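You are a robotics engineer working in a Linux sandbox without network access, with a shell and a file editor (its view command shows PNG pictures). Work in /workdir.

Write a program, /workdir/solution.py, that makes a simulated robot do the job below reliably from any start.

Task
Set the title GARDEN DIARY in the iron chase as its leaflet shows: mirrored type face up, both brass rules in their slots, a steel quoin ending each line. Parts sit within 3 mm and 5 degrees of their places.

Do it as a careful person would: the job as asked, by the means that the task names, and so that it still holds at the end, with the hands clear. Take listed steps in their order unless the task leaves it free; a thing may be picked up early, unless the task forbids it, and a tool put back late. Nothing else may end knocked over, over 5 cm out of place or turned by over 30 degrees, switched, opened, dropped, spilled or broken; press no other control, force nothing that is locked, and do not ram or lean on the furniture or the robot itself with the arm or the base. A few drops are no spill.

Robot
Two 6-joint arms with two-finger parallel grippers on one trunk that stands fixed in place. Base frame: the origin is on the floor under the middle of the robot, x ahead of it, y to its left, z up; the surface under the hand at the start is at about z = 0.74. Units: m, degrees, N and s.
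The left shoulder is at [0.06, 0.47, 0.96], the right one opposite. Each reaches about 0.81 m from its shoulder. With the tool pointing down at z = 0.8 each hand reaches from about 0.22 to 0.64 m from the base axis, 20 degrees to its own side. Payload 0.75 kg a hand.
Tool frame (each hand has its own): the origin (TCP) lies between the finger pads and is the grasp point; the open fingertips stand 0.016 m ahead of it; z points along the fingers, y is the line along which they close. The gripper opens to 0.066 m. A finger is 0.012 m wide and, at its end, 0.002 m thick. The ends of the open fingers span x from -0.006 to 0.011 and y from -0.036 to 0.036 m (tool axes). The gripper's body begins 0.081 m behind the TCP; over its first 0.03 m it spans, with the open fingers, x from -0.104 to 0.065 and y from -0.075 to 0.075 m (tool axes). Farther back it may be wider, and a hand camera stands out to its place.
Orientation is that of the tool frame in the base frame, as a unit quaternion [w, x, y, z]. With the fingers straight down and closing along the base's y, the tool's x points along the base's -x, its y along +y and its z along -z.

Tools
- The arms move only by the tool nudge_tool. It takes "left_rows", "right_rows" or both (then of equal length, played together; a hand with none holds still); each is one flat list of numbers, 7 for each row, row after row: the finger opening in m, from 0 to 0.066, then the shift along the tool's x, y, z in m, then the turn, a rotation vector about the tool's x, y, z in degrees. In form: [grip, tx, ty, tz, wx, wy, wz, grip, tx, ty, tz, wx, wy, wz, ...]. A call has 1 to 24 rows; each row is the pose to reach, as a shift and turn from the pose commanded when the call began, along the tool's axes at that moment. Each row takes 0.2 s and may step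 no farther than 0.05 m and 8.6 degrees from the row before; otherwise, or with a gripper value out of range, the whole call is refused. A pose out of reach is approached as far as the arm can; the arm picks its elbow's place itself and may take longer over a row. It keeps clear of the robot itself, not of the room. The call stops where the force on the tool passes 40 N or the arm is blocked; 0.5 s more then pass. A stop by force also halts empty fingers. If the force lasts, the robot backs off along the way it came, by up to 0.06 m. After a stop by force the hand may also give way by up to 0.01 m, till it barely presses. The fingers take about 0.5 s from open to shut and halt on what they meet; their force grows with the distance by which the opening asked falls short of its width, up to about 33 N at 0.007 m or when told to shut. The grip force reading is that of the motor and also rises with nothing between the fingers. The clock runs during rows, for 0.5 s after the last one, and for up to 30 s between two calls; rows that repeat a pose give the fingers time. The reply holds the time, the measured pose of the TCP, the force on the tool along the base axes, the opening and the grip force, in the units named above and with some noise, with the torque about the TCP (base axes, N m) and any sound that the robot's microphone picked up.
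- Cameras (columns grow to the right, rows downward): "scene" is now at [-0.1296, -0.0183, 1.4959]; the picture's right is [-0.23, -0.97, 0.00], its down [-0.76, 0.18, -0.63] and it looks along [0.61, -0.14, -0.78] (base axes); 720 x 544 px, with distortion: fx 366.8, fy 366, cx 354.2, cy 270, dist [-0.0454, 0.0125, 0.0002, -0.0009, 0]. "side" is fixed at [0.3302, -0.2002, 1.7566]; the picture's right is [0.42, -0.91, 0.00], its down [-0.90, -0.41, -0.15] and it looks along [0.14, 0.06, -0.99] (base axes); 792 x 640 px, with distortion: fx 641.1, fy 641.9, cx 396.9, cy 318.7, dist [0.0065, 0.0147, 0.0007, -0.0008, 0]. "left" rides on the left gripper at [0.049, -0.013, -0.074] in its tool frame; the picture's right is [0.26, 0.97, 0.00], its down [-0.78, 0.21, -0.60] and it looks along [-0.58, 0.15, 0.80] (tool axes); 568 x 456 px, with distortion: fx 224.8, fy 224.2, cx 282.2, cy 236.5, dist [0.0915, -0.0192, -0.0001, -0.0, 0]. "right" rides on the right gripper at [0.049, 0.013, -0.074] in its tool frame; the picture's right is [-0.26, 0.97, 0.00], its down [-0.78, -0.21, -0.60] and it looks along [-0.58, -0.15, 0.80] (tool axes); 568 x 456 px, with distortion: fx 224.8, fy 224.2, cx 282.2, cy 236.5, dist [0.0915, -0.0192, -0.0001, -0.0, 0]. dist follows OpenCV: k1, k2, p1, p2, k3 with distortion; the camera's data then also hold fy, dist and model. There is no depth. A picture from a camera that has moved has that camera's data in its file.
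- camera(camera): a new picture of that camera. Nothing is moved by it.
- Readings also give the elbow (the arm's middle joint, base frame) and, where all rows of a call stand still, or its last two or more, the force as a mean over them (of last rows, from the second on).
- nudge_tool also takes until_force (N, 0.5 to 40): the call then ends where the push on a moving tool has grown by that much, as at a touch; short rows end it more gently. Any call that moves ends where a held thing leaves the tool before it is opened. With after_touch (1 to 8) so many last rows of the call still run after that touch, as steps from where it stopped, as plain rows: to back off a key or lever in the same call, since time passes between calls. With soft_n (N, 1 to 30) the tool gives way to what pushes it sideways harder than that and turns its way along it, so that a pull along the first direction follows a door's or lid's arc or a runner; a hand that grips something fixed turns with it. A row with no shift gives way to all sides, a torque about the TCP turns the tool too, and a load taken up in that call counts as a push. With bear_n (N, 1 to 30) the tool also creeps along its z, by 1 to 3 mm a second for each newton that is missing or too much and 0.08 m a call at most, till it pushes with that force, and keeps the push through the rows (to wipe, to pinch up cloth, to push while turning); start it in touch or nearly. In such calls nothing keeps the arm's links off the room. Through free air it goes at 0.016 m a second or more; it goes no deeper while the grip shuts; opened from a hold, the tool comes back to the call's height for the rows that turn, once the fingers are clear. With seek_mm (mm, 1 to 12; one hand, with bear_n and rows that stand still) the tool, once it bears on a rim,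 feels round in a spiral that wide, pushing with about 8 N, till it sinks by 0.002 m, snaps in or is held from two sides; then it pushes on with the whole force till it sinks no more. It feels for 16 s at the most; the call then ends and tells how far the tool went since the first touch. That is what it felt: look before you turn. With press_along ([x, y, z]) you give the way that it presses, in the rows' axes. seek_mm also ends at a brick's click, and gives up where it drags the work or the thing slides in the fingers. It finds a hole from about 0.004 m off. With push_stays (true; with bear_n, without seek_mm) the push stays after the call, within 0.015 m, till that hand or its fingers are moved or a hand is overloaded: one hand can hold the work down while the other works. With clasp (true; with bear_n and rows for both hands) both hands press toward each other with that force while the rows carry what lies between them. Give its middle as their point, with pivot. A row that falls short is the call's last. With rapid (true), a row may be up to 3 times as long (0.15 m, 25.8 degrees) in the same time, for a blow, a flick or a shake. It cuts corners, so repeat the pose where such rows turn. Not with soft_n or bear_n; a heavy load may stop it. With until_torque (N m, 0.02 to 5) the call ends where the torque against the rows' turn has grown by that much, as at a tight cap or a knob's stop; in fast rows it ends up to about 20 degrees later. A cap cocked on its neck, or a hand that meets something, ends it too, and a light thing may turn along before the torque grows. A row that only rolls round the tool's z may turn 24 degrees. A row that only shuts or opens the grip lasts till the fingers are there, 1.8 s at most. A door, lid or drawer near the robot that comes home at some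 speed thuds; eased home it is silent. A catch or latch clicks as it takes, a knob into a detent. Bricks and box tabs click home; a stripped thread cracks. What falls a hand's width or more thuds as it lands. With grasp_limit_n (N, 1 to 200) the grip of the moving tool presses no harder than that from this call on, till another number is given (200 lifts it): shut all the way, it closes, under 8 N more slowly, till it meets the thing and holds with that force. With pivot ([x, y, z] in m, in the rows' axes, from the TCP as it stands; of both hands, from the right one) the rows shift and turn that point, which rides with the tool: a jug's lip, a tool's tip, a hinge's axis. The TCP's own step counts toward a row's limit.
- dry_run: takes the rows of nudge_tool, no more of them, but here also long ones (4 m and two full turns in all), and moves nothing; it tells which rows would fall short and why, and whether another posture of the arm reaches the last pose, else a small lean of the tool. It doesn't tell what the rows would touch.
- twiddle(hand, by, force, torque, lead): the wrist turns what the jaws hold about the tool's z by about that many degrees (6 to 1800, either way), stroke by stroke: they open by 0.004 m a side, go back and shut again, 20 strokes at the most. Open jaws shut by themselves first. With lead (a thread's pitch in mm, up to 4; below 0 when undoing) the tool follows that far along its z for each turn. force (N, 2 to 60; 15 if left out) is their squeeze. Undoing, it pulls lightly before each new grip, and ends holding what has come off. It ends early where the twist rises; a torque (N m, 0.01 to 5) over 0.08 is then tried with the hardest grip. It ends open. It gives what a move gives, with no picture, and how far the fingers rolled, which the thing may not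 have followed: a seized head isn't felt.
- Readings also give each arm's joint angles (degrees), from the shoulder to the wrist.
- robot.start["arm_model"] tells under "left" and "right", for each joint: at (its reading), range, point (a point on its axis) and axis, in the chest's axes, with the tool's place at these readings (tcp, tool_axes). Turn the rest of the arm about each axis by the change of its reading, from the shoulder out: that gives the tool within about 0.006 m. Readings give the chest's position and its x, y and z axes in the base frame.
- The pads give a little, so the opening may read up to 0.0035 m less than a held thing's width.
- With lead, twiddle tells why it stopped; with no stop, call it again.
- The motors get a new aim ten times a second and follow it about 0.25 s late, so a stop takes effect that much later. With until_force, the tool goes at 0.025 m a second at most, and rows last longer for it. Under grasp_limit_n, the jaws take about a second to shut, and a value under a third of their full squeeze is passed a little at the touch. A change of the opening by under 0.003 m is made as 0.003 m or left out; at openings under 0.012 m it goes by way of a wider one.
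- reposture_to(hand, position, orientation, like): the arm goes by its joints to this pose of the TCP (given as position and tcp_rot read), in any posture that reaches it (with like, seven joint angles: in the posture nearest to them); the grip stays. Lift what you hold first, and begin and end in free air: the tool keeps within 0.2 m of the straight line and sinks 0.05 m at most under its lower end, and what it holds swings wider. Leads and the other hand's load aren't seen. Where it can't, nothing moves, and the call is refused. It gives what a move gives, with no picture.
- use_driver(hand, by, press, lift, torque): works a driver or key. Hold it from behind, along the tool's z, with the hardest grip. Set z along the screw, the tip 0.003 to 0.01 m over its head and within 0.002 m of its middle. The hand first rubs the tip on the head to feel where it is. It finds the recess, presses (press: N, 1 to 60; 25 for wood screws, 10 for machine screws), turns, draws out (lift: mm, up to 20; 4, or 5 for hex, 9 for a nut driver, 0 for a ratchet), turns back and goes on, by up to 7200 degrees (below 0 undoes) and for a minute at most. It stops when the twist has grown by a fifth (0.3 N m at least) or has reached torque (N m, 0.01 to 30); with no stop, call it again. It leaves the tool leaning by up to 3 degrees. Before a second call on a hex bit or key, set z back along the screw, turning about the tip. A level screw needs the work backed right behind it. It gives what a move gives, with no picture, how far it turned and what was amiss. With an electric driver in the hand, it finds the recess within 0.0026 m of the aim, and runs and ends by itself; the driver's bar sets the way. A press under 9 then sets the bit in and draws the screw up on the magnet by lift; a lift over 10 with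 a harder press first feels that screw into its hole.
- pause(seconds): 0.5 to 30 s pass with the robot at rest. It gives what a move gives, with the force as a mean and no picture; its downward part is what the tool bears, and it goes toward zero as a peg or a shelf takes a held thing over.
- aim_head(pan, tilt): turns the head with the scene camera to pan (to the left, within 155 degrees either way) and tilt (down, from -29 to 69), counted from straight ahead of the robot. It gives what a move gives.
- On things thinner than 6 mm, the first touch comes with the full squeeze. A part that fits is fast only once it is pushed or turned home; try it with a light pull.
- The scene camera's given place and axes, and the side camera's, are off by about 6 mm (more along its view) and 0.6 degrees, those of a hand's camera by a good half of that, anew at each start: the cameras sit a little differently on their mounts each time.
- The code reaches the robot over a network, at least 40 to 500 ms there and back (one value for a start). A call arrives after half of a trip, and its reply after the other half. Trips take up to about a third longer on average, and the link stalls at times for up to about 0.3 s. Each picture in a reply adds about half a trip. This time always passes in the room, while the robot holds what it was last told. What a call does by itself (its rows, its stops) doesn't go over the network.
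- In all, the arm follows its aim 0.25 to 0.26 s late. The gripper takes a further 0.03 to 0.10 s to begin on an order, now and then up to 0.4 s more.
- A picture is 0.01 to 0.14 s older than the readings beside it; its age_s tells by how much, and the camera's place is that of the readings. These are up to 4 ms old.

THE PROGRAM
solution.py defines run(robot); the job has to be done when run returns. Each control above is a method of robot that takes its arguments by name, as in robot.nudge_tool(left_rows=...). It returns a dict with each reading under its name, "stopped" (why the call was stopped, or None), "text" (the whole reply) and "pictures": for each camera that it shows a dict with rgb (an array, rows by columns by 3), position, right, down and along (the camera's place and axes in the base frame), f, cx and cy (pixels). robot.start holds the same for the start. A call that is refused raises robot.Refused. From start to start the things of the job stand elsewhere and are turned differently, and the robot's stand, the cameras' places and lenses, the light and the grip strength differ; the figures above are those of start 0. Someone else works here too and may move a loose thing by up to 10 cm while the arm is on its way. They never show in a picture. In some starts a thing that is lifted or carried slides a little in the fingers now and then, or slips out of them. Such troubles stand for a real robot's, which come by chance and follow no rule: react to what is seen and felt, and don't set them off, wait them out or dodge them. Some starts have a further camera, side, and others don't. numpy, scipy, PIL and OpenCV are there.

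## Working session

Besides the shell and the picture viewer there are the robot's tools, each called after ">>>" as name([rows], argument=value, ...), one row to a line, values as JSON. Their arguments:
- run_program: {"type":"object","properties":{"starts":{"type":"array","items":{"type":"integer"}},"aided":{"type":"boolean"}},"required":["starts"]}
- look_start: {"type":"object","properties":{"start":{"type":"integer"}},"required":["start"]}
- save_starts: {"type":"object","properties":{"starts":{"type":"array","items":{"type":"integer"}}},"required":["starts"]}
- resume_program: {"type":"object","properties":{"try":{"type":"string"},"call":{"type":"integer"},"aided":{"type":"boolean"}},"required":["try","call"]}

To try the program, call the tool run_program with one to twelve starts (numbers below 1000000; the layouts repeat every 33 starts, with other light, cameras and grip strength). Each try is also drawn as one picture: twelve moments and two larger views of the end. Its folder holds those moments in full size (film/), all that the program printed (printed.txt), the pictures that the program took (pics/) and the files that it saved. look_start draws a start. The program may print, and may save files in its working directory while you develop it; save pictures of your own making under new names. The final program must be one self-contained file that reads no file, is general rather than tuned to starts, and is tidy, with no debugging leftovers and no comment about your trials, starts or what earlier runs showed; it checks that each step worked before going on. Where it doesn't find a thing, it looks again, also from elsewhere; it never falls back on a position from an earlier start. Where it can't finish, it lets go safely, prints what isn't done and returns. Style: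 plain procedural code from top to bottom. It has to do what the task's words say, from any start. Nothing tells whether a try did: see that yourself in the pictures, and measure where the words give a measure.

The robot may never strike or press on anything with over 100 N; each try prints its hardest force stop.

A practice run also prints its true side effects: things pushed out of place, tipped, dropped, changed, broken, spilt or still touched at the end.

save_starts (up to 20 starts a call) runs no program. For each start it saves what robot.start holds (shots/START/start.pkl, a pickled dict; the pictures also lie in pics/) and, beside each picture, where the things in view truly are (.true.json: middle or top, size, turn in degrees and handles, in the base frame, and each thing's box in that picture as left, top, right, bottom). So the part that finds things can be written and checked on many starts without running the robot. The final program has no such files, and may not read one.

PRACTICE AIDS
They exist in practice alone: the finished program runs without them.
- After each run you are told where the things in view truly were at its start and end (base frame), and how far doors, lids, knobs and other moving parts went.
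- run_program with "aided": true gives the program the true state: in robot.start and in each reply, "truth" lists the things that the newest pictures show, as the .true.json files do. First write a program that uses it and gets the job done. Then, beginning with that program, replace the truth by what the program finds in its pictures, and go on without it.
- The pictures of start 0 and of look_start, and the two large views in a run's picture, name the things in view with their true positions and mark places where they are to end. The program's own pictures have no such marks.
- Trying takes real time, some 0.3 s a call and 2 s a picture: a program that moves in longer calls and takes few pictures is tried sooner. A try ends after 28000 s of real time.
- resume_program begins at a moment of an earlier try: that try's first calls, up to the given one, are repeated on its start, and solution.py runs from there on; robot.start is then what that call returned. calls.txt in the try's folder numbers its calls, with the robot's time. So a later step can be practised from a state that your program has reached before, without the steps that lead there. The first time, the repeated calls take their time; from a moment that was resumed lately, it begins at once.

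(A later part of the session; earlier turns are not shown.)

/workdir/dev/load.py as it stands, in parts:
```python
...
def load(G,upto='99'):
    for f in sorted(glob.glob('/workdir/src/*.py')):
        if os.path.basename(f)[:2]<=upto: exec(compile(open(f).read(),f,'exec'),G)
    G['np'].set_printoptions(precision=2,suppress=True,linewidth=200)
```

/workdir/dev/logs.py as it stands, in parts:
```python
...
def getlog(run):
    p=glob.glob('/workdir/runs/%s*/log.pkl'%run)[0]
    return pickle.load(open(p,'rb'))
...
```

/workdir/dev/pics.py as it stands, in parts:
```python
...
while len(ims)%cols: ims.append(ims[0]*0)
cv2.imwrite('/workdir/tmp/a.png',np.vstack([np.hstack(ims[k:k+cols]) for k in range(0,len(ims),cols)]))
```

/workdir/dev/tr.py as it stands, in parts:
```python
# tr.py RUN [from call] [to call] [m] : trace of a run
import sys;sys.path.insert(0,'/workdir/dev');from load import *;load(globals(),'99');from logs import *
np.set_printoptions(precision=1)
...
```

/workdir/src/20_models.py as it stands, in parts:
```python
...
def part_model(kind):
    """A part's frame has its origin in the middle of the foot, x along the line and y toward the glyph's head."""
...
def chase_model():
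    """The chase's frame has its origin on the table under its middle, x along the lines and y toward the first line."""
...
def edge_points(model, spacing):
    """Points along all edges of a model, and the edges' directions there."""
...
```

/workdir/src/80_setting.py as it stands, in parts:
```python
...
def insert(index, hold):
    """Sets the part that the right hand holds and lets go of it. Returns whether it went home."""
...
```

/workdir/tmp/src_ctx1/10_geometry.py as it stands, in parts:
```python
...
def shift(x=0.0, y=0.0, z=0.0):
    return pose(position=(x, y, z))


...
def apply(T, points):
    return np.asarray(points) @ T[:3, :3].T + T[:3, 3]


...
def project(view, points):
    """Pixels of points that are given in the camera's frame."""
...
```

```bash
cd /workdir && export OPENBLAS_NUM_THREADS=1 && python dev/tr.py 020_start99 40 175 mf | grep -v "search" | cut -c1-120 | awk '/insert/{p=1} p' | sed -n 1,150p
```

```text
87 > insert 0 (4.4,0.0,27.5|0.0 ln179.9)
89   mv r 5 [ 512 -173  792] err [-0.3 -1.3 -1.1] [-0.1  0.3 -0.3] gap 30.8
90 VIEW right
    fit G 0.60 122 [ 0.4 -0.2  1.4  0.1 -0.2  0.1]
    fit G 0.63 130 [-1.1  0.1  3.2  0.   0.5 -0. ]
90 < held [ 0.4  0.   1.4  0.  -0.2  0. ]
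    fit chase 0.69 234 [ 0.5  0.3  0.   0.1 -0.7 -0. ]
90 < chase True (442.6,-191.4,740.5|-7.4 ln0.7)
91   mv r 7 [ 512 -172  773] err [-1.6  2.8 -0.7] [-0.2  0.2  0.6] gap 30.8
92   mv r 7 [ 512 -172  773] err [ 1.3 -2.6  0.9] [ 0.1 -0.  -0.6] gap 30.8
93   mv r 7 [ 512 -172  773] err [-1.8  1.  -0.6] [0.  0.1 0.4] gap 30.8
94   mv r 7 [ 512 -172  773] err [ 1.6 -0.8 -0.3] [-0.1 -0.1 -0.4] gap 30.8
95   mv r 7 [ 512 -172  773] err [ 0.  -1.5  0.3] [ 0.1 -0.2  0. ] gap 30.8
95 < settle True
96   mv r 6 [ 515 -173  754] err [ 0.5 -0.1  2.6] [0.  0.  0.1] gap 30.8
97   mv r 0 [ 516 -171  757] err [0. 0. 0.] [0. 0. 0.] gap 40.8
98   mv r 1 [ 515 -173  798] err [0.2 1.1 0.3] [-0.3 -0.1  0. ] gap 40.8
98 < insert True
99 VIEW right
    fit chase 0.66 314 [ 2.2  0.2 -0.4  0.3 -0.7  0. ]
99 < chase True (444.8,-191.5,740.1|-7.3 ln0.7)
    fit G 0.86 353 [-2.5  0.  -1.8 -0.   1.2  0.1]
99 < check_seat True
99 < set_part None
99 > set_part 1
99 > fetch A
99 > pick right A(448.8,-338.8,744.0|-109.2 ln0.0)
100   mv r 5 [ 449 -339  792] err [-0.1  1.7  1.2] [ 0.3 -0.3 -0.2] gap 49.8
101 VIEW right
    fit A 0.95 216 [-1.   0.9  0.4  0.2  0.   0.7]
    fit I 0.41 59 [-1.3  0.5  1.5  0.  -0.1  2.9]
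    fit N 0.24 61 [-1.5  1.1  1.6 -0.1 -0.1 -0.7]
    fit Y 0.53 102 [ 2.3 -1.1 -0.1  0.1 -0.  10.8]
102   mv r 1 [ 448 -340  782] err [-0.1  0.4  1. ] [ 0.  -0.2 -0.1] gap 49.8
103   mv r 7 [ 448 -340  758] err [ 1.6 -0.8  0.8] [-0.2 -0.1  0.2] gap 49.8
103 < settle True
104   mv r 0 [ 450 -341  758] err [0. 0. 0.] [0. 0. 0.] gap 30.8
104 < pick (4.2,0.0,29.6|0.0 ln179.8)
104 < fetch (4.2,0.0,29.6|0.0 ln179.8)
104 > insert 1 (4.2,0.0,29.6|0.0 ln179.8)
106   mv r 5 [ 486 -169  794] err [-1.9  1.5 -0.1] [0.2 0.2 0.3] gap 30.8
107 VIEW right
    fit A 0.76 185 [-0.  -0.1 -0.2  0.1  0.1 -0.1]
    fit A 0.79 192 [ 0.1 -0.1 -0.1  0.1 -0.2 -0.1]
107 < held [-0.   0.  -0.2  0.   0.1  0. ]
    fit chase 0.78 277 [-0.  -0.4  0.6  0.1 -0.7 -0. ]
107 < chase True (444.7,-191.8,740.7|-7.3 ln0.7)
108   mv r 7 [ 486 -170  777] err [-0.6  0.   0.2] [-0.3  0.   0.1] gap 30.8
108 < settle True
109   mv r 6 [ 491 -170  758] err [-0.  -0.1  1.9] [ 0.1 -0.   0. ] gap 30.8
110   mv r 0 [ 491 -170  757] err [0. 0. 0.] [0. 0. 0.] gap 40.8
111   mv r 1 [ 491 -170  801] err [ 0.4  0.3 -1.6] [-0.1  0.   0. ] gap 40.8
111 < insert True
112 VIEW right
    fit chase 0.77 381 [ 3.4  0.2 -0.3  0.3 -0.7  0.1]
112 < chase True (448.1,-192.0,740.4|-7.3 ln0.8)
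    fit A 0.88 335 [-4.1 -0.  -1.8 -0.3  1.4 -0.2]
112 < check_seat True
112 < set_part None
112 > set_part 2
112 > fetch R
112 > pick right R(422.8,-445.4,744.0|-105.5 ln0.0)
113   mv r 5 [ 423 -445  792] err [ 1.   1.4 -1.1] [ 0.5 -0.2 -0.4] gap 49.8
114 VIEW right
    fit R 0.96 207 [-2.2 -0.6  0.9  0.2  0.   4.6]
    fit I 0.57 90 [ 0.9 -0.6  1.2 -0.3  0.  -5.1]
    fit E 0.50 119 [-1.6  1.8  0.5  0.6  0.2 -4.9]
115   mv r 1 [ 423 -445  782] err [ 0.8  0.9 -0.2] [-0. -0.  0.] gap 49.8
116   mv r 7 [ 423 -445  758] err [ 0.1 -0.6  0.6] [-0.2 -0.1  0.1] gap 49.8
116 < settle True
117   mv r 0 [ 422 -446  758] err [0. 0. 0.] [0. 0. 0.] gap 30.8
117 < pick (4.5,0.0,29.4|0.0 ln179.8)
117 < fetch (4.5,0.0,29.4|0.0 ln179.8)
117 > insert 2 (4.5,0.0,29.4|0.0 ln179.8)
118   mv r 5 [ 465 -167  794] err [-1.1  0.4 -2.5] [0.  0.1 0.3] gap 30.8
119 VIEW right
    fit R 0.71 143 [-0.   0.  -0.1  0.  -0.3 -0. ]
    fit R 0.71 144 [ 0.7 -0.1 -0.4  0.  -1.9  0. ]
119 < held [-0.   0.  -0.1  0.  -0.3  0. ]
    fit chase 0.73 281 [-0.5 -0.3  0.5  0.1 -0.7 -0.1]
119 < chase True (447.6,-192.2,740.9|-7.3 ln0.7)
120   mv r 7 [ 464 -167  776] err [-1.5 -0.2 -0.5] [-0.2  0.2 -0. ] gap 30.8
121   mv r 7 [ 464 -167  776] err [-2.2 -1.6 -0.6] [-0.4  0.4  0.1] gap 30.8
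122   mv r 7 [ 464 -167  776] err [ 0.1 -0.   0.2] [-0.1 -0.  -0. ] gap 30.8
122 < settle True
123   mv r 6 [ 471 -168  758] err [ 0.6 -0.5  2. ] [ 0.2 -0.3  0. ] gap 30.8
124   mv r 0 [ 471 -169  757] err [0. 0. 0.] [0. 0. 0.] gap 40.8
125   mv r 1 [ 471 -168  801] err [2.  0.4 0.8] [ 0.  -0.4  0.1] gap 40.8
125 < insert True
126 VIEW right
    fit chase 0.75 375 [ 0.6  0.2 -0.4  0.2 -0.6  0. ]
126 < chase True (448.3,-192.2,740.5|-7.3 ln0.7)
    fit R 0.91 352 [-0.4 -0.3 -1.9  0.2  0.8 -0.1]
126 < check_seat True
126 < set_part None
126 > set_part 3
126 > fetch D
126 > pick right D(502.9,-408.3,744.0|-98.2 ln0.0)
127   mv r 5 [ 503 -408  792] err [ 0.3  0.2 -0.4] [ 0.5 -0.2 -0.6] gap 49.8
128 VIEW right
    fit D 0.97 252 [-1.9  0.6  1.   0.3 -0.2  1.9]
    fit I 0.81 129 [-0.7  0.   0.7  0.2  0.3  2. ]
    fit G 0.67 157 [ 1.3 -0.6  1.3 -0.2 -0.   2. ]
    fit I 0.38 61 [ 1.  -0.3  0.2 -0.   0.   2. ]
129   mv r 1 [ 502 -409  782] err [0.7 1.  0.9] [ 0.  -0.3  0.3] gap 49.8
130   mv r 7 [ 502 -409  758] err [ 0.7 -0.8  0.4] [-0.1 -0.2  0.2] gap 49.8
130 < settle True
131   mv r 0 [ 502 -410  758] err [0. 0. 0.] [0. 0. 0.] gap 30.8
131 < pick (4.6,0.0,29.2|0.0 ln179.9)
131 < fetch (4.6,0.0,29.2|0.0 ln179.9)
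131 > insert 3 (4.6,0.0,29.2|0.0 ln179.9)
132   mv r 5 [ 447 -165  794] err [-2.3  2.  -0.7] [-0.   0.   0.5] gap 30.8
133 VIEW right
    fit D 0.78 164 [ 0.3  0.1 -0.4 -0.  -0.1  0.1]
    fit D 0.78 165 [ 0.6  0.  -0.7 -0.  -0.6  0.1]
133 < held [ 0.3  0.  -0.4  0.  -0.1  0. ]
    fit chase 0.64 265 [-0.1 -0.2  0.6  0.1 -0.7 -0. ]
133 < chase True (448.2,-192.4,741.0|-7.4 ln0.7)
134   mv r 7 [ 447 -165  777] err [ 2.  -1.7 -0.1] [ 0.1  0.1 -0.3] gap 30.8
135   mv r 7 [ 447 -165  777] err [-0.6  1.5  0.4] [-0.2  0.3  0.3] gap 30.8
136   mv r 7 [ 447 -165  777] err [ 1.3 -2.  -0.4] [-0.1 -0.5 -0.4] gap 30.8
137   mv r 7 [ 447 -165  777] err [-0.7  1.2  0.5] [ 0.1 -0.2  0.3] gap 30.8
138   mv r 7 [ 447 -165  777] err [ 0.2 -1.7 -0.9] [-0.1  0.4 -0.1] gap 30.8
138 < settle True
139   mv r 6 [ 450 -165  758] err [ 0.1 -0.2  1.8] [-0.1 -0.1 -0.1] gap 30.8
140   mv r 0 [ 450 -166  757] err [0. 0. 0.] [0. 0. 0.] gap 40.9
141   mv r 1 [ 450 -165  801] err [-0.1  0.3 -1.1] [-0.1 -0.1  0. ] gap 40.8
141 < insert True
142 VIEW right
    fit chase 0.67 393 [-0.1  0.2 -0.2  0.3 -0.6  0. ]
142 < chase True (448.1,-192.1,740.9|-7.3 ln0.7)
    fit D 0.92 372 [-0.4 -0.4 -2.  -0.5  1.2 -0.1]
142 < check_seat True
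142 < set_part None
142 > set_part 4
142 > fetch E
142 > pick left E(471.8,128.2,744.0|-89.4 ln0.0)
143   mv r 5 [ 356 -380  864] err [-2.  -0.3 -2. ] [ 0.2 -0.1 -0.1] gap 40.8
144   mv l 5 [472 128 792] err [ 0.1 -1.5 -1.3] [-0.1 -0.2 -0.1] gap 50.3
145 VIEW left
    fit E 0.94 203 [-2.4  0.4  1.2 -0.   0.   0.7]
    fit I 0.54 78 [ 2.2 -0.4  1.4 -0.   0.   0.9]
    fit Y 0.24 45 [-1.5 -1.1 -0.8 -0.1  0.   2. ]
    fit R 0.62 131 [-1.7 -1.6  1.6  0.  -0.4  0.9]
146   mv l 1 [472 129 782] err [ 0.2 -0.2 -0.6] [ 0.3  0.1 -0.2] gap 50.3
147   mv l 7 [472 129 758] err [-0.1  0.7 -0.5] [0.3 0.3 0.1] gap 50.3
147 < settle True
148   mv l 0 [472 130 758] err [0. 0. 0.] [0. 0. 0.] gap 30.8
148 < pick (3.1,0.0,28.3|0.0 ln179.7)
148 > put_down left E
```

```bash
cd /workdir && export OPENBLAS_NUM_THREADS=1 && python dev/tr.py 020_start99 36 90 f | grep -i "chase\|VIEW" | cut -c1-120; cat > dev/ov.py <<'P'
# ov.py RUN n1,n2 [scale] [cols] : views with the last chase fit (and part fits) of that call drawn in
import sys;sys.path.insert(0,'/workdir/dev');from load import *;load(globals());from logs import *
L=getlog(sys.argv[1]);ns=[int(x) for x in sys.argv[2].split(',')];f=float(sys.argv[3]) if len(sys.argv)>3 else 1;cols=int(sys.argv[4]) if len(sys.argv)>4 else min(3,len(ns))
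V={e['n']:e for e in L['log'] if e['k']=='view'};ims=[]
for n in ns:
    im=cv2.resize(cv2.imdecode(V[n]['png'],1)[:,:,::-1],None,fx=f,fy=f,interpolation=cv2.INTER_CUBIC);cv2.putText(im,str(n),(5,20),0,.6,(0,255,0),2)
    fits=[e for e in L['log'] if e['k']=='fit' and e['n']==n and e['what']=='chase'][-1:]
    for e in fits:
        m=chase_model()[2:];m=[dict(b,T=b['T']@shift(z=b['half'][2]),half=b['half']*[1,1,1e-6]) for b in m]
        for p in project(V[n]['v'],apply(e['T'],edge_points(m,0.004)[0])): cv2.circle(im,tuple(int(round((c+.5)*f-.5)) for c in p),1,(255,255,0),-1)
    ims.append(cv2.resize(im,(int(568*f),int(456*f))))
while len(ims)%cols: ims.append(ims[0]*0)
cv2.imwrite('/workdir/tmp/a.png',np.vstack([np.hstack(ims[k:k+cols]) for k in range(0,len(ims),cols)]))
P
```

```text
37 VIEW right
39 VIEW right
41 VIEW right
43 VIEW right
45 VIEW right
47 VIEW right
49 VIEW right
49 < survey [view view view]
51 VIEW right
51 > draw_chase_near
53 VIEW right
    fit chase 0.72 504 [-1.7  3.4  0.6  0.1 -0.5  0.4]
53 < chase True (523.6,-150.1,740.6|-9.1 ln0.5)
    fit chase 0.72 504 [-0.  -0.   0.   0.1 -0.5  0. ]
53 < chase True (523.6,-150.1,740.7|-9.1 ln0.5)
53 < find_chase None
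55 VIEW right
    fit chase 0.69 337 [-0.8  0.2  0.5 -0.1 -0.7  0.1]
55 < chase True (522.8,-149.8,741.1|-9.0 ln0.7)
66 VIEW right
    fit chase 0.65 442 [ 2.4  0.4 -0.7  0.1 -0.4  1.7]
66 < chase True (437.5,-191.0,740.4|-7.3 ln0.4)
    fit chase 0.68 479 [ 4.6 -0.   0.   0.1 -0.4 -0. ]
66 < chase True (442.1,-191.6,740.5|-7.3 ln0.4)
66 < find_chase None
66 < draw_chase_near None
70 VIEW left
84 VIEW right
90 VIEW right
    fit chase 0.69 234 [ 0.5  0.3  0.   0.1 -0.7 -0. ]
90 < chase True (442.6,-191.4,740.5|-7.4 ln0.7)
```

```bash
cd /workdir && export OPENBLAS_NUM_THREADS=1 && python dev/ov.py 020_start99 53,55,66,90,99,142 1 3; python dev/tr.py 020_start99 55 66 m | cut -c1-120;  python dev/tr.py 020_start99 148 200 mf | grep -v search| cut -c1-120 | head -70
```

```text
55 VIEW right
55 < chase True (522.8,-149.8,741.1|-9.0 ln0.7)
56   mv r 7 [ 523 -150  761] err [-0.5  0.6  0.1] [-0.3  0.1  0.1] gap 30.0
56 < settle True
57   mv r 1 [ 523 -150  751] err [-0.5  0.5 -1.1] [ 0.1 -0.1  0.1] gap 30.0
58   mv r 0 [ 522 -150  749] err [0. 0. 0.] [0. 0. 0.] gap 21.8
59   mv r 1 [ 495 -163  751] err [ 2.6  1.4 -2.1] [ 0.4 -0.6  1.3] gap 21.9
60   mv r 1 [ 465 -177  751] err [ 3.6  0.9 -2.5] [ 0.2 -0.9  1.9] gap 21.9
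61   mv r 1 [ 436 -191  751] err [ 2.6 -0.6 -2.8] [-0.  -0.7  2.1] gap 22.1
62   mv r 1 [ 437 -189  751] err [-1.6 -1.7 -2.4] [-0.4  0.1  1.7] gap 21.9
63   mv r 1 [ 435 -191  749] err [-0.4  0.5  0.2] [ 0.   0.  -0.2] gap 21.8
64   mv r 0 [ 435 -190  751] err [0. 0. 0.] [0. 0. 0.] gap 27.8
65   mv r 5 [ 469 -180  870] err [-2.3 -0.9 -0.6] [0.1 0.2 0. ] gap 27.8
66 VIEW right
66 < chase True (437.5,-191.0,740.4|-7.3 ln0.4)
66 < chase True (442.1,-191.6,740.5|-7.3 ln0.4)
66 < find_chase None
66 < draw_chase_near None
66 > set_part 0
66 > fetch G
66 > search G 1
66 < search None
66 > pick left G(538.5,70.5,744.0|-97.5 ln0.0)
148   mv l 0 [472 130 758] err [0. 0. 0.] [0. 0. 0.] gap 30.8
148 < pick (3.1,0.0,28.3|0.0 ln179.7)
148 > put_down left E
149   mv l 5 [276   0 783] err [ 1.3 -0.7  1.7] [ 0.1 -0.2  0.2] gap 30.8
150   mv l 1 [276   0 747] err [-0.4 -1.1  6.4] [-0.4  0.1  0.2] gap 30.8
151   mv l 0 [276  -1 753] err [0. 0. 0.] [0. 0. 0.] gap 47.9
152   mv l 1 [276  -1 808] err [-0.3  0.2  1.2] [-0.2 -0.2 -0.4] gap 47.9
152 < put_down True
152 > pick right E(274.6,-1.2,740.0|-179.8 ln0.0)
154   mv l 5 [336 300 904] err [-0.6  0.3 -0.7] [-0.3  0.1  0.3] gap 47.9
156   mv r 5 [275  -1 788] err [ 0.9 -0.9 -0.2] [-0.3 -0.3  0.5] gap 49.8
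157 VIEW right
    fit I 0.33 58 [ 3.7 -0.  -2.5  0.1 -0.   0.5]
    fit Y 0.39 85 [ 1.3 -3.1 -3.   0.4  0.  -7.4]
    fit E 0.61 153 [ 2.6 -0.6 -1.6  0.2  0.3  0.5]
    fit I 0.24 31 [-2.6 -0.2 -2.2 -0.  -0.1  0.4]
    fit I 0.13 22 [-3.2  1.9 -1.8  0.  -0.1  1.1]
    fit 150x8 0.30 52 [-0.   3.8  0.9 -0.1  0.  -0. ]
157 < pick None
159   mv r 5 [297  25 872] err [ 1.4 -0.3  0.9] [-0.2  0.4 -0.2] gap 65.8
160 VIEW right
    fit I 0.49 83 [ 1.6 -1.2 -2.9  0.2  0.6 -0. ]
    fit E 0.76 182 [ 0.1  0.1 -3.4 -0.1  0.4  0.6]
    fit R 0.44 102 [-0.1 -1.5 -0.9  0.2  0.3  1.7]
    fit Y 0.26 56 [ 0.4  1.6  1.1  0.2  0.  -2.8]
    fit 150x8 0.45 113 [ 8.7 -0.6 -1.3 -0.8  0.  -2.1]
    fit Y 0.04 9 [ 0.9  0.6  0.4 -0.  -0.  -4.1]
    fit 22x32 0.30 19 [ 0.3 -0.1 -0.  -0.   0.  -0.2]
    fit 22x32 0.00 0 [0. 0. 0. 0. 0. 0.]
    fit leaf 0.00 0 [0. 0. 0. 0. 0. 0.]
    fit leaf 0.14 18 [-3.7 -1.4  0.2  0.  -0.  -2.6]
    fit A 0.00 0 [0. 0. 0. 0. 0. 0.]
    fit 22x32 0.00 0 [0. 0. 0. 0. 0. 0.]
    fit leaf 0.00 0 [0. 0. 0. 0. 0. 0.]
    fit leaf 0.09 14 [-1.5 -0.2  0.   0.   0.   5.7]
161   mv r 5 [245  23 872] err [ 0.8  0.8 -1.3] [ 0.1 -0.4  0.1] gap 65.8
162 VIEW right
    fit I 0.44 74 [ 2.3  1.  -1.8  0.  -0.   0.5]
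    fit leaf 0.31 49 [-1.7  1.4  0.5  0.1 -0.1 14.2]
164   mv r 5 [299 -27 872] err [ 0.8 -0.1 -0.2] [ 0.4  0.2 -0.5] gap 65.8
165 VIEW right
    fit 22x32 0.21 15 [-3.4  0.2 -0.4  0.  -0.1  9.6]
    fit 22x32 0.33 24 [-0.4 -4.8  0.1  0.   0.   0.3]
    fit 22x32 0.36 26 [ 0.3 -1.2  0.   0.  -0.  -0.5]
    fit leaf 0.15 24 [ 1.4 -4.6 -0.  -0.  -0.   7.1]
    fit 22x32 0.28 20 [-4.1  3.3 -0.1  0.  -0.  -0.4]
    fit leaf 0.18 29 [-2.6  0.5 -0.3  0.   0.   5.1]
166   mv r 5 [326  26 872] err [-0.2 -1.5 -0.8] [-0.3  0.  -0.1] gap 65.8
167 VIEW right
    fit 22x32 0.34 24 [-0.6  0.5 -0.  -0.   0.  -0.1]
    fit 22x32 0.34 23 [ 0.2  0.4 -0.  -0.  -0.  -7.6]
    fit Y 0.04 7 [-0.2 -3.6  0.   0.   0.   2.2]
    fit I 0.10 16 [-0.6  1.6 -0.1  0.  -0.1 -2.8]
    fit 22x32 0.39 26 [-1.1 -1.8 -1.9  0.  -0.2 -5.7]
    fit leaf 0.16 21 [-5.5  3.7  0.2 -0.   0.   0.2]
    fit leaf 0.19 24 [-3.9  0.8  0.3  0.  -0.  -1.1]
168   mv r 5 [285  34 872] err [-0.7  1.  -0.2] [ 0.1 -0.1  0.4] gap 65.8
169 VIEW right
    fit leaf 0.17 22 [-8.3  4.1  0.4  0.  -0.  -5.6]
170   mv r 5 [ 483 -181  872] err [-0.4 -2.1 -1.4] [ 0.   0.4 -0.6] gap 65.8
171 VIEW right
    fit I 0.94 130 [-1.9 -1.4  0.2  0.   0.1  0. ]
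    fit Y 0.44 61 [-0.7  1.4 -0.6  0.1 -0.  -9.3]
    fit E 0.37 79 [-0.7 -0.6 -0.  -0.1 -0.2 -0.1]
    fit E 0.55 84 [2.1 2.  0.  0.1 0.1 1.5]
    fit leaf 0.39 31 [-1.   1.9 -0.3 -0.   0.  -0.8]
    fit R 0.86 126 [ 3.4 -2.1 -1.4 -0.1 -0.1  0.9]
    fit leaf 0.14 21 [ -1.1   3.6   0.3  -0.   -0.  -12.2]
    fit Y 0.13 28 [ 1.3  0.7  0.2  0.1 -0.1  2. ]
    fit leaf 0.22 33 [  0.    2.    0.1  -0.    0.  -19.8]
```

View /workdir/tmp/a.png

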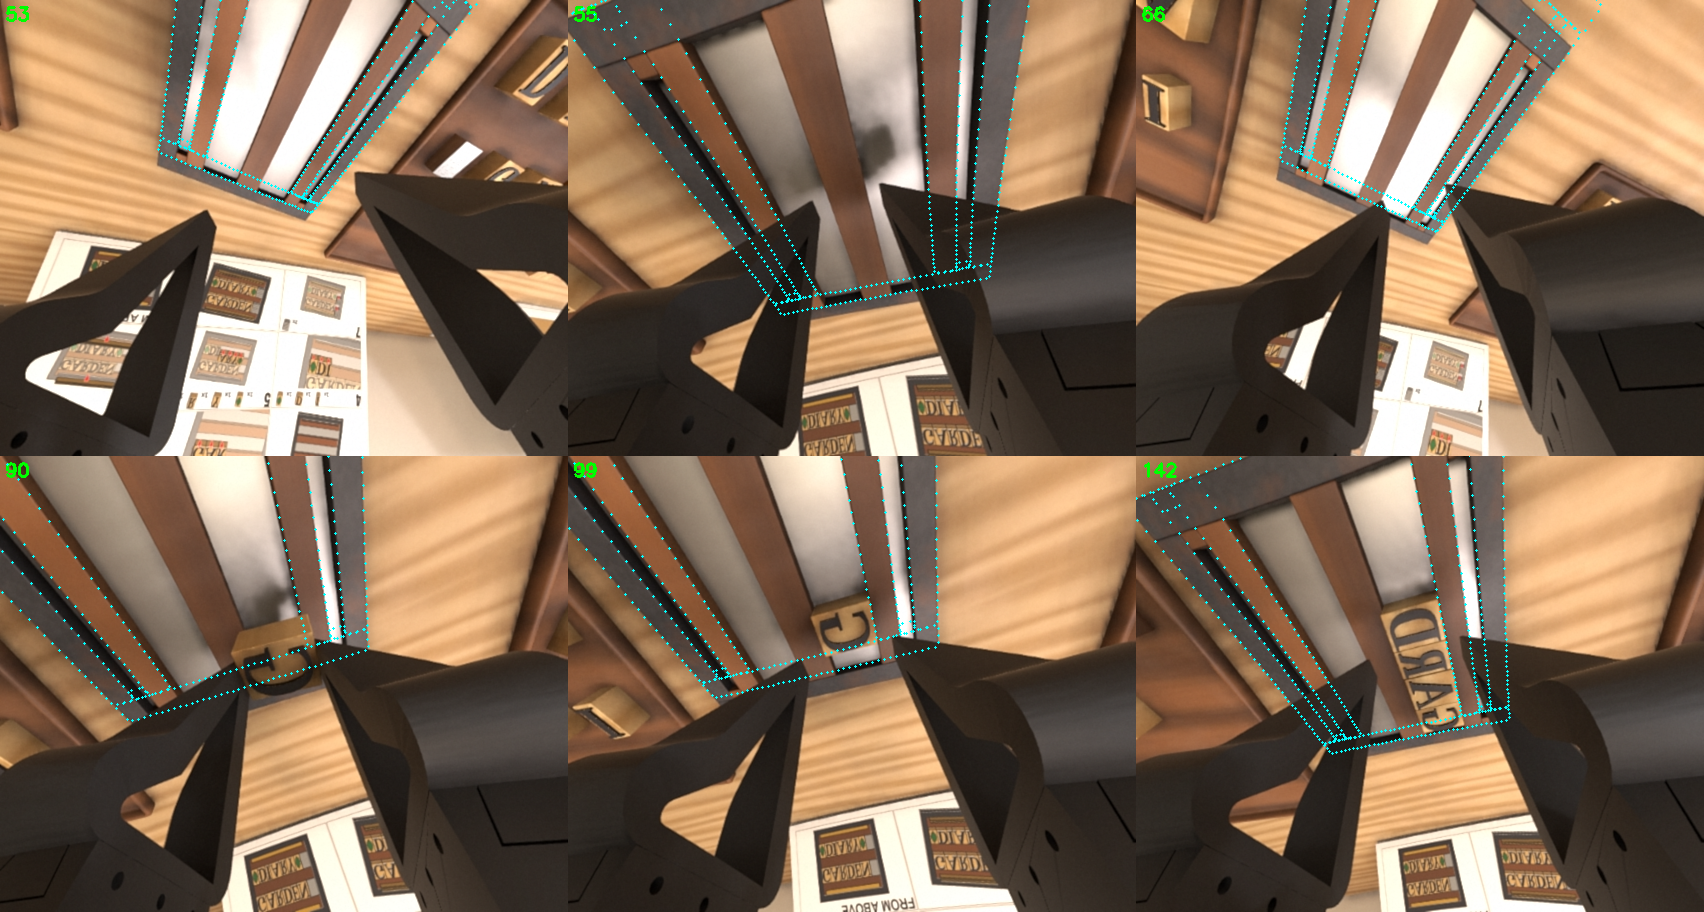

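```bash
cd /workdir && export OPENBLAS_NUM_THREADS=1 && cat > dev/crop.py <<'P'
# crop.py RUN n[:kind],... : zoom on the best fit of each view, model edges drawn below
import sys;sys.path.insert(0,'/workdir/dev');from load import *;load(globals());from logs import *
L=getlog(sys.argv[1]);V={e['n']:e for e in L['log'] if e['k']=='view'};top=[];bot=[];R=55;f=3
for a in sys.argv[2].split(','):
    n=int(a.split(':')[0]);k=a.split(':')[1] if ':' in a else None
    e=max((e for e in L['log'] if e['k']=='fit' and e['n']==n and e['what']!='chase' and k in (None,e['what'])),key=lambda e:e['count'])
    kind={'22x32':'quoin','150x8':'rule'}.get(e['what'],e['what'])
    x,y=(project(V[n]['v'],apply(e['T'],(0,0,0.015)))).astype(int)
    im=np.pad(cv2.imdecode(V[n]['png'],1)[:,:,::-1],((R,R),(R,R),(0,0)))[y:y+2*R,x:x+2*R]
    im=cv2.resize(im,None,fx=f,fy=f,interpolation=cv2.INTER_CUBIC);top.append(im.copy());cv2.putText(im,'%d %s %.2f'%(n,kind,e['share']),(5,20),0,.6,(0,255,0),2)
    for p in project(V[n]['v'],apply(e['T'],edge_points(part_model(kind),0.0015)[0])): cv2.circle(im,tuple(int(round((c+.5)*f-.5)) for c in p-(x-R,y-R)),1,(255,255,0),-1)
    bot.append(im)
cv2.imwrite('/workdir/tmp/a.png',np.vstack([np.hstack(top),np.hstack(bot)]))
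P
python dev/crop.py 020_start99 84,145,157,160,162
```

```text
(no output)
```

View /workdir/tmp/a.png

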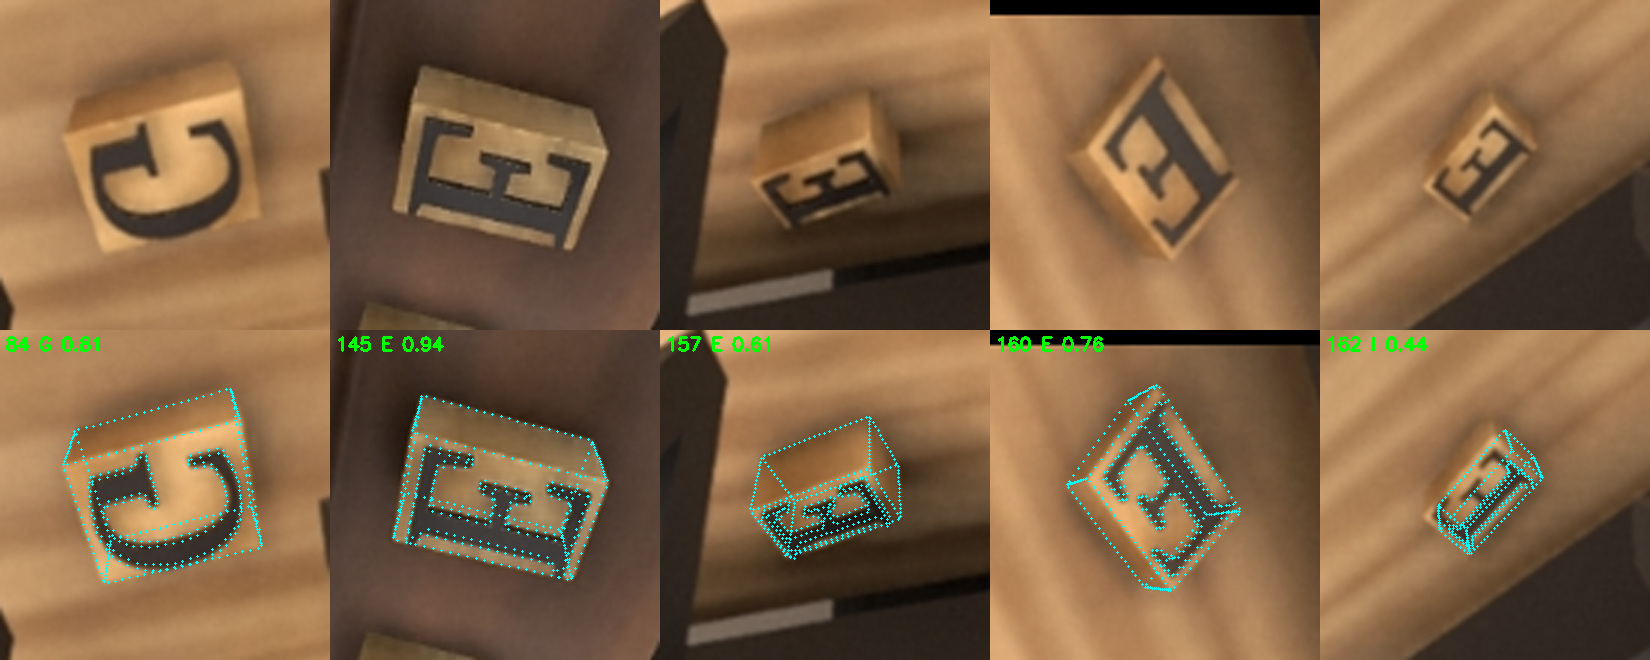

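```bash
cd /workdir && export OPENBLAS_NUM_THREADS=1 && python dev/tr.py 020_start101 270 310 l | cut -c1-400 | tail -30; python dev/tr.py 020_start101 372 400 m | grep -v search | cut -c1-120 | head -30;  python dev/tr.py 020_start102 55 90 m | cut -c1-120; python dev/tr.py 020_start100 42 60 m | cut -c1-120
```

```text
288 < put_down True
288 > search I 1
288 < search None
288 > search I 1
288 < search None
288 > pick right I(414.5,-298.5,740.0|-180.0 ln0.0)
290 VIEW right
292 < settle True
293 < pick (1.0,0.0,28.6|0.0 ln179.9)
293 < fetch (1.0,0.0,28.6|0.0 ln179.9)
293 > insert 8 (1.0,0.0,28.6|0.0 ln179.9)
297 VIEW right
297 < held [ 0.3  0.  -0.4  0.  -0.1  0. ]
297 < chase True (412.8,-142.8,742.9|-94.4 ln0.4)
298 < settle True
301 < insert True
302 VIEW right
302 < chase True (413.1,-143.3,742.9|-94.3 ln0.4)
302 < check_seat True
302 < set_part None
302 > set_part 9
302 > fetch A
302 > search A 1
302 < search None
302 > pick left A(593.0,195.8,744.0|-88.0 ln0.0)
305 VIEW left
307 < settle True
308 < pick (1.0,0.0,27.9|0.0 ln170.1)
308 > put_down left A
R(664.2,85.8,744.0|-96.1 ln0.0)
372 VIEW right
373   mv r 1 [ 590 -466  782] err [-1.4  2.5  0.8] [ 0.4  0.2 -0. ] gap 26.0
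374   mv r 7 [ 590 -466  758] err [0.5 2.2 0.2] [0.5 0.2 0.2] gap 26.0
375   mv r 7 [ 590 -466  758] err [1.1 1.2 1.9] [ 0.1 -0.2 -0.4] gap 26.0
376   mv r 7 [ 590 -466  758] err [ 0.2  0.2 -1.1] [-0.1 -0.1  0.3] gap 26.0
376 < settle True
377   mv r 0 [ 590 -466  757] err [0. 0. 0.] [0. 0. 0.] gap 7.6
377 < pick (4.2,0.0,27.7|0.0 ln179.9)
377 < fetch (4.2,0.0,27.7|0.0 ln179.9)
377 > insert 13 (4.2,0.0,27.7|0.0 ln179.9)
378 STOP stopped in row 4 (right hand): the held thing left the tool; the commanded pose is now the measured one
378   mv r 5 [ 477 -115  797] err [ 115.2 -350.7   13.9] [-8.6  5.1 91.6] gap 0.0
378 < insert False
379   mv r 5 [ 601 -476  880] err [ 0.8 -1.8  4.6] [-0.2 -0.7  0.4] gap 65.9
380 VIEW right
380 > fetch rule
380 > pick right rule(590.8,-466.6,744.0|-0.9 ln0.0)
381   mv r 5 [ 566 -466  827] err [0.5 1.3 3.8] [-0.2 -0.1  0.4] gap 25.9
382 VIEW right
383   mv r 1 [ 593 -466  786] err [ 2.1 -0.3  0.8] [ 0.2 -0.3 -0.3] gap 25.9
384   mv r 7 [ 593 -466  762] err [1.8 1.9 0.3] [ 0.3 -0.1  0.1] gap 25.9
385   mv r 7 [ 593 -466  762] err [ 0.2  1.5 -0.1] [ 0.  -0.2  0.2] gap 25.9
385 < settle True
386   mv r 0 [ 593 -465  762] err [0. 0. 0.] [0. 0. 0.] gap 7.6
386 < pick (4.1,0.0,28.7|0.0 ln179.8)
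386 < fetch (4.1,0.0,28.7|0.0 ln179.8)
386 > insert 13 (4.1,0.0,28.7|0.0 ln179.8)
387   mv r 5 [ 477 -115  798] err [-1.   0.3 -0.2] [-0.4  0.   0.3] gap 7.6
388 VIEW right
388 < held [-0.   0.  -3.9  0.  -1.6  0. ]
55 VIEW right
55 < chase True (657.7,-99.1,744.1|-7.1 ln0.5)
56   mv r 7 [613 -94 764] err [-2.1 -1.2 -2.3] [-0.1  0.1  0.3] gap 30.0
57   mv r 7 [613 -94 764] err [-1.3 -2.2 -3.6] [-0.6  0.4 -0.3] gap 30.0
58   mv r 7 [613 -94 764] err [1.5 1.9 3.4] [ 0.3 -0.4  0.5] gap 30.0
59   mv r 7 [613 -94 764] err [1.  0.1 2.1] [ 0.3 -0.4 -0.3] gap 30.0
60   mv r 7 [613 -94 764] err [-0.7 -0.8 -3.5] [-0.4  0.6  0.1] gap 30.0
60 < settle False
61   mv r 5 [ 616 -135  861] err [-0.7  0.6  6.1] [ 0.1 -0.4 -0.2] gap 30.0
62 VIEW right
62 < chase True (657.0,-99.6,743.9|-7.0 ln0.1)
62 < chase True (657.0,-99.6,743.9|-7.0 ln0.1)
62 < find_chase None
63   mv r 5 [612 -94 784] err [-1.1  1.4 -1.9] [ 0.3 -0.3  0.2] gap 30.0
64 VIEW right
64 < chase True (657.4,-99.5,743.8|-7.1 ln0.5)
65   mv r 7 [613 -94 764] err [-1.3 -0.9 -3.8] [-0.1  0.5  0.1] gap 30.0
66   mv r 7 [613 -94 764] err [ 1.6 -0.9  1.1] [-0.2 -0.1  0. ] gap 30.0
67   mv r 7 [613 -94 764] err [-1.4 -1.7 -4. ] [-0.3  0.7 -0.1] gap 30.0
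68   mv r 7 [613 -94 764] err [ 2.9 -0.   2.8] [-0.1 -0.4 -0. ] gap 30.0
69   mv r 7 [613 -94 764] err [-0.1  0.2  1.6] [ 0.3 -0.3 -0.1] gap 30.0
69 < settle True
70   mv r 1 [613 -94 754] err [0.8 1.2 3.2] [ 0.2 -0.3  0.1] gap 30.0
71   mv r 0 [614 -94 757] err [0. 0. 0.] [0. 0. 0.] gap 23.2
72 STOP stopped in row 4 (right hand): the held thing left the tool; the commanded pose is now the measured one
72   mv r 1 [579 -98 754] err [8.5 2.9 5.9] [ 0.4 -0.4  0. ] gap 18.2
73   mv r 1 [588 -95 760] err [0.4 0.3 0.3] [ 0.1 -0.1  0.1] gap 18.2
74   mv r 0 [588 -95 760] err [0. 0. 0.] [0. 0. 0.] gap 28.1
75   mv r 5 [ 609 -125  869] err [ 1.4  1.5 14.6] [ 0.8 -1.3  0.4] gap 28.1
76   mv r 5 [ 609 -125  869] err [ 0.2 -0.8 -1. ] [-0.1  0.  -0.1] gap 28.1
77 VIEW right
77 < chase False (632.4,-100.5,743.8|-7.1 ln0.5)
77 < chase True (656.7,-99.8,743.7|-6.8 ln0.1)
77 < chase True (656.5,-99.9,743.8|-6.8 ln0.1)
77 < find_chase None
78   mv r 5 [612 -95 784] err [-1.2  0.4 -3. ] [-0.1  0.5 -0.1] gap 31.2
79 VIEW right
79 < chase True (656.7,-99.4,743.7|-6.8 ln0.5)
80   mv r 7 [612 -94 764] err [-0.7  1.5  0.6] [-0.  -0.   0.4] gap 31.2
81   mv r 7 [612 -94 764] err [ 1.4 -0.2  0.6] [ 0.2 -0.1 -0.3] gap 31.2
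82   mv r 7 [612 -94 764] err [-0.9 -2.1 -3.2] [-0.4  0.5  0. ] gap 31.2
83   mv r 7 [612 -94 764] err [-3.4  0.  -2.4] [-0.1  0.5 -0.1] gap 31.2
84   mv r 7 [612 -94 764] err [0.9 0.3 1.2] [ 0.1 -0.3  0.2] gap 31.2
84 < settle True
85   mv r 1 [612 -94 754] err [3.4 1.5 4.1] [ 0.5 -0.5 -0.4] gap 31.2
86   mv r 0 [616 -94 757] err [0. 0. 0.] [0. 0. 0.] gap 23.2
87 STOP stopped in row 4 (right hand): the held thing left the tool; the commanded pose is now the measured one
87   mv r 1 [579 -98 754] err [12.5  2.9  7.3] [ 0.3 -1.  -0. ] gap 17.9
88   mv r 1 [591 -95 761] err [-0.  -0.2 -0.7] [0. 0. 0.] gap 17.9
89   mv r 0 [591 -95 760] err [0. 0. 0.] [0. 0. 0.] gap 28.1
90   mv r 5 [ 612 -125  869] err [ 0.9 -1.2 13.8] [ 0.6 -1.1  0.1] gap 28.1
42   mv r 7 [ 552 -160  763] err [-1.5 -1.1 -1.3] [0.1 0.5 0.1] gap 30.0
43   mv r 7 [ 552 -160  763] err [-1.7  1.9 -0.8] [-0.2 -0.2 -0.1] gap 30.0
44   mv r 7 [ 552 -160  763] err [ 1.3 -0.2  1.4] [ 0.4 -0.1 -0.1] gap 30.0
45   mv r 7 [ 552 -160  763] err [-0.   1.4  0.3] [-0.3 -0.2 -0.1] gap 30.0
45 < settle True
46   mv r 1 [ 552 -160  753] err [-0.2 -1.2 -1.5] [-0.2  0.3  0. ] gap 30.0
47   mv r 0 [ 551 -160  750] err [0. 0. 0.] [0. 0. 0.] gap 21.8
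48   mv r 1 [ 520 -168  753] err [ 4.6 -2.5 -1.5] [ 0.3 -0.3  0.6] gap 22.0
49   mv r 1 [ 485 -173  753] err [10.1 -5.9  1.6] [ 0.2 -1.1  0.8] gap 22.0
50   mv r 1 [ 448 -178  753] err [12.5 -7.   4.6] [ 0.8 -1.2  0.4] gap 21.8
51 STOP stopped in row 6 (right hand): the held thing left the tool; the commanded pose is now the measured one
51   mv r 1 [ 414 -184  753] err [ 6.4 -0.5  5.9] [ 0.8 -0.8 -0.2] gap 19.2
52   mv r 1 [ 420 -184  759] err [ 0.2 -0.2  0.1] [ 0. -0.  0.] gap 19.2
53   mv r 0 [ 420 -185  759] err [0. 0. 0.] [0. 0. 0.] gap 28.2
54   mv r 5 [ 468 -170  873] err [-0.2 -0.2  6.8] [ 0.5 -0.4  0. ] gap 28.2
55 VIEW right
55 < chase False (434.9,-183.6,742.4|3.2 ln0.4)
55 < chase True (518.4,-180.7,742.0|4.1 ln0.5)
55 < chase True (518.4,-180.7,742.0|4.1 ln0.5)
55 < find_chase None
56   mv r 5 [ 518 -181  782] err [1.5 1.1 2.4] [ 0.2 -0.2 -0.3] gap 31.2
57 VIEW right
57 < chase True (519.5,-180.6,742.4|4.0 ln0.4)
58   mv r 7 [ 519 -181  763] err [0.2 0.9 0.5] [-0.  -0.1  0.2] gap 31.2
58 < settle True
59   mv r 1 [ 519 -181  753] err [ 0.9 -0.5  0.4] [-0.   0.   0.1] gap 31.2
60   mv r 0 [ 520 -181  753] err [0. 0. 0.] [0. 0. 0.] gap 21.8
```

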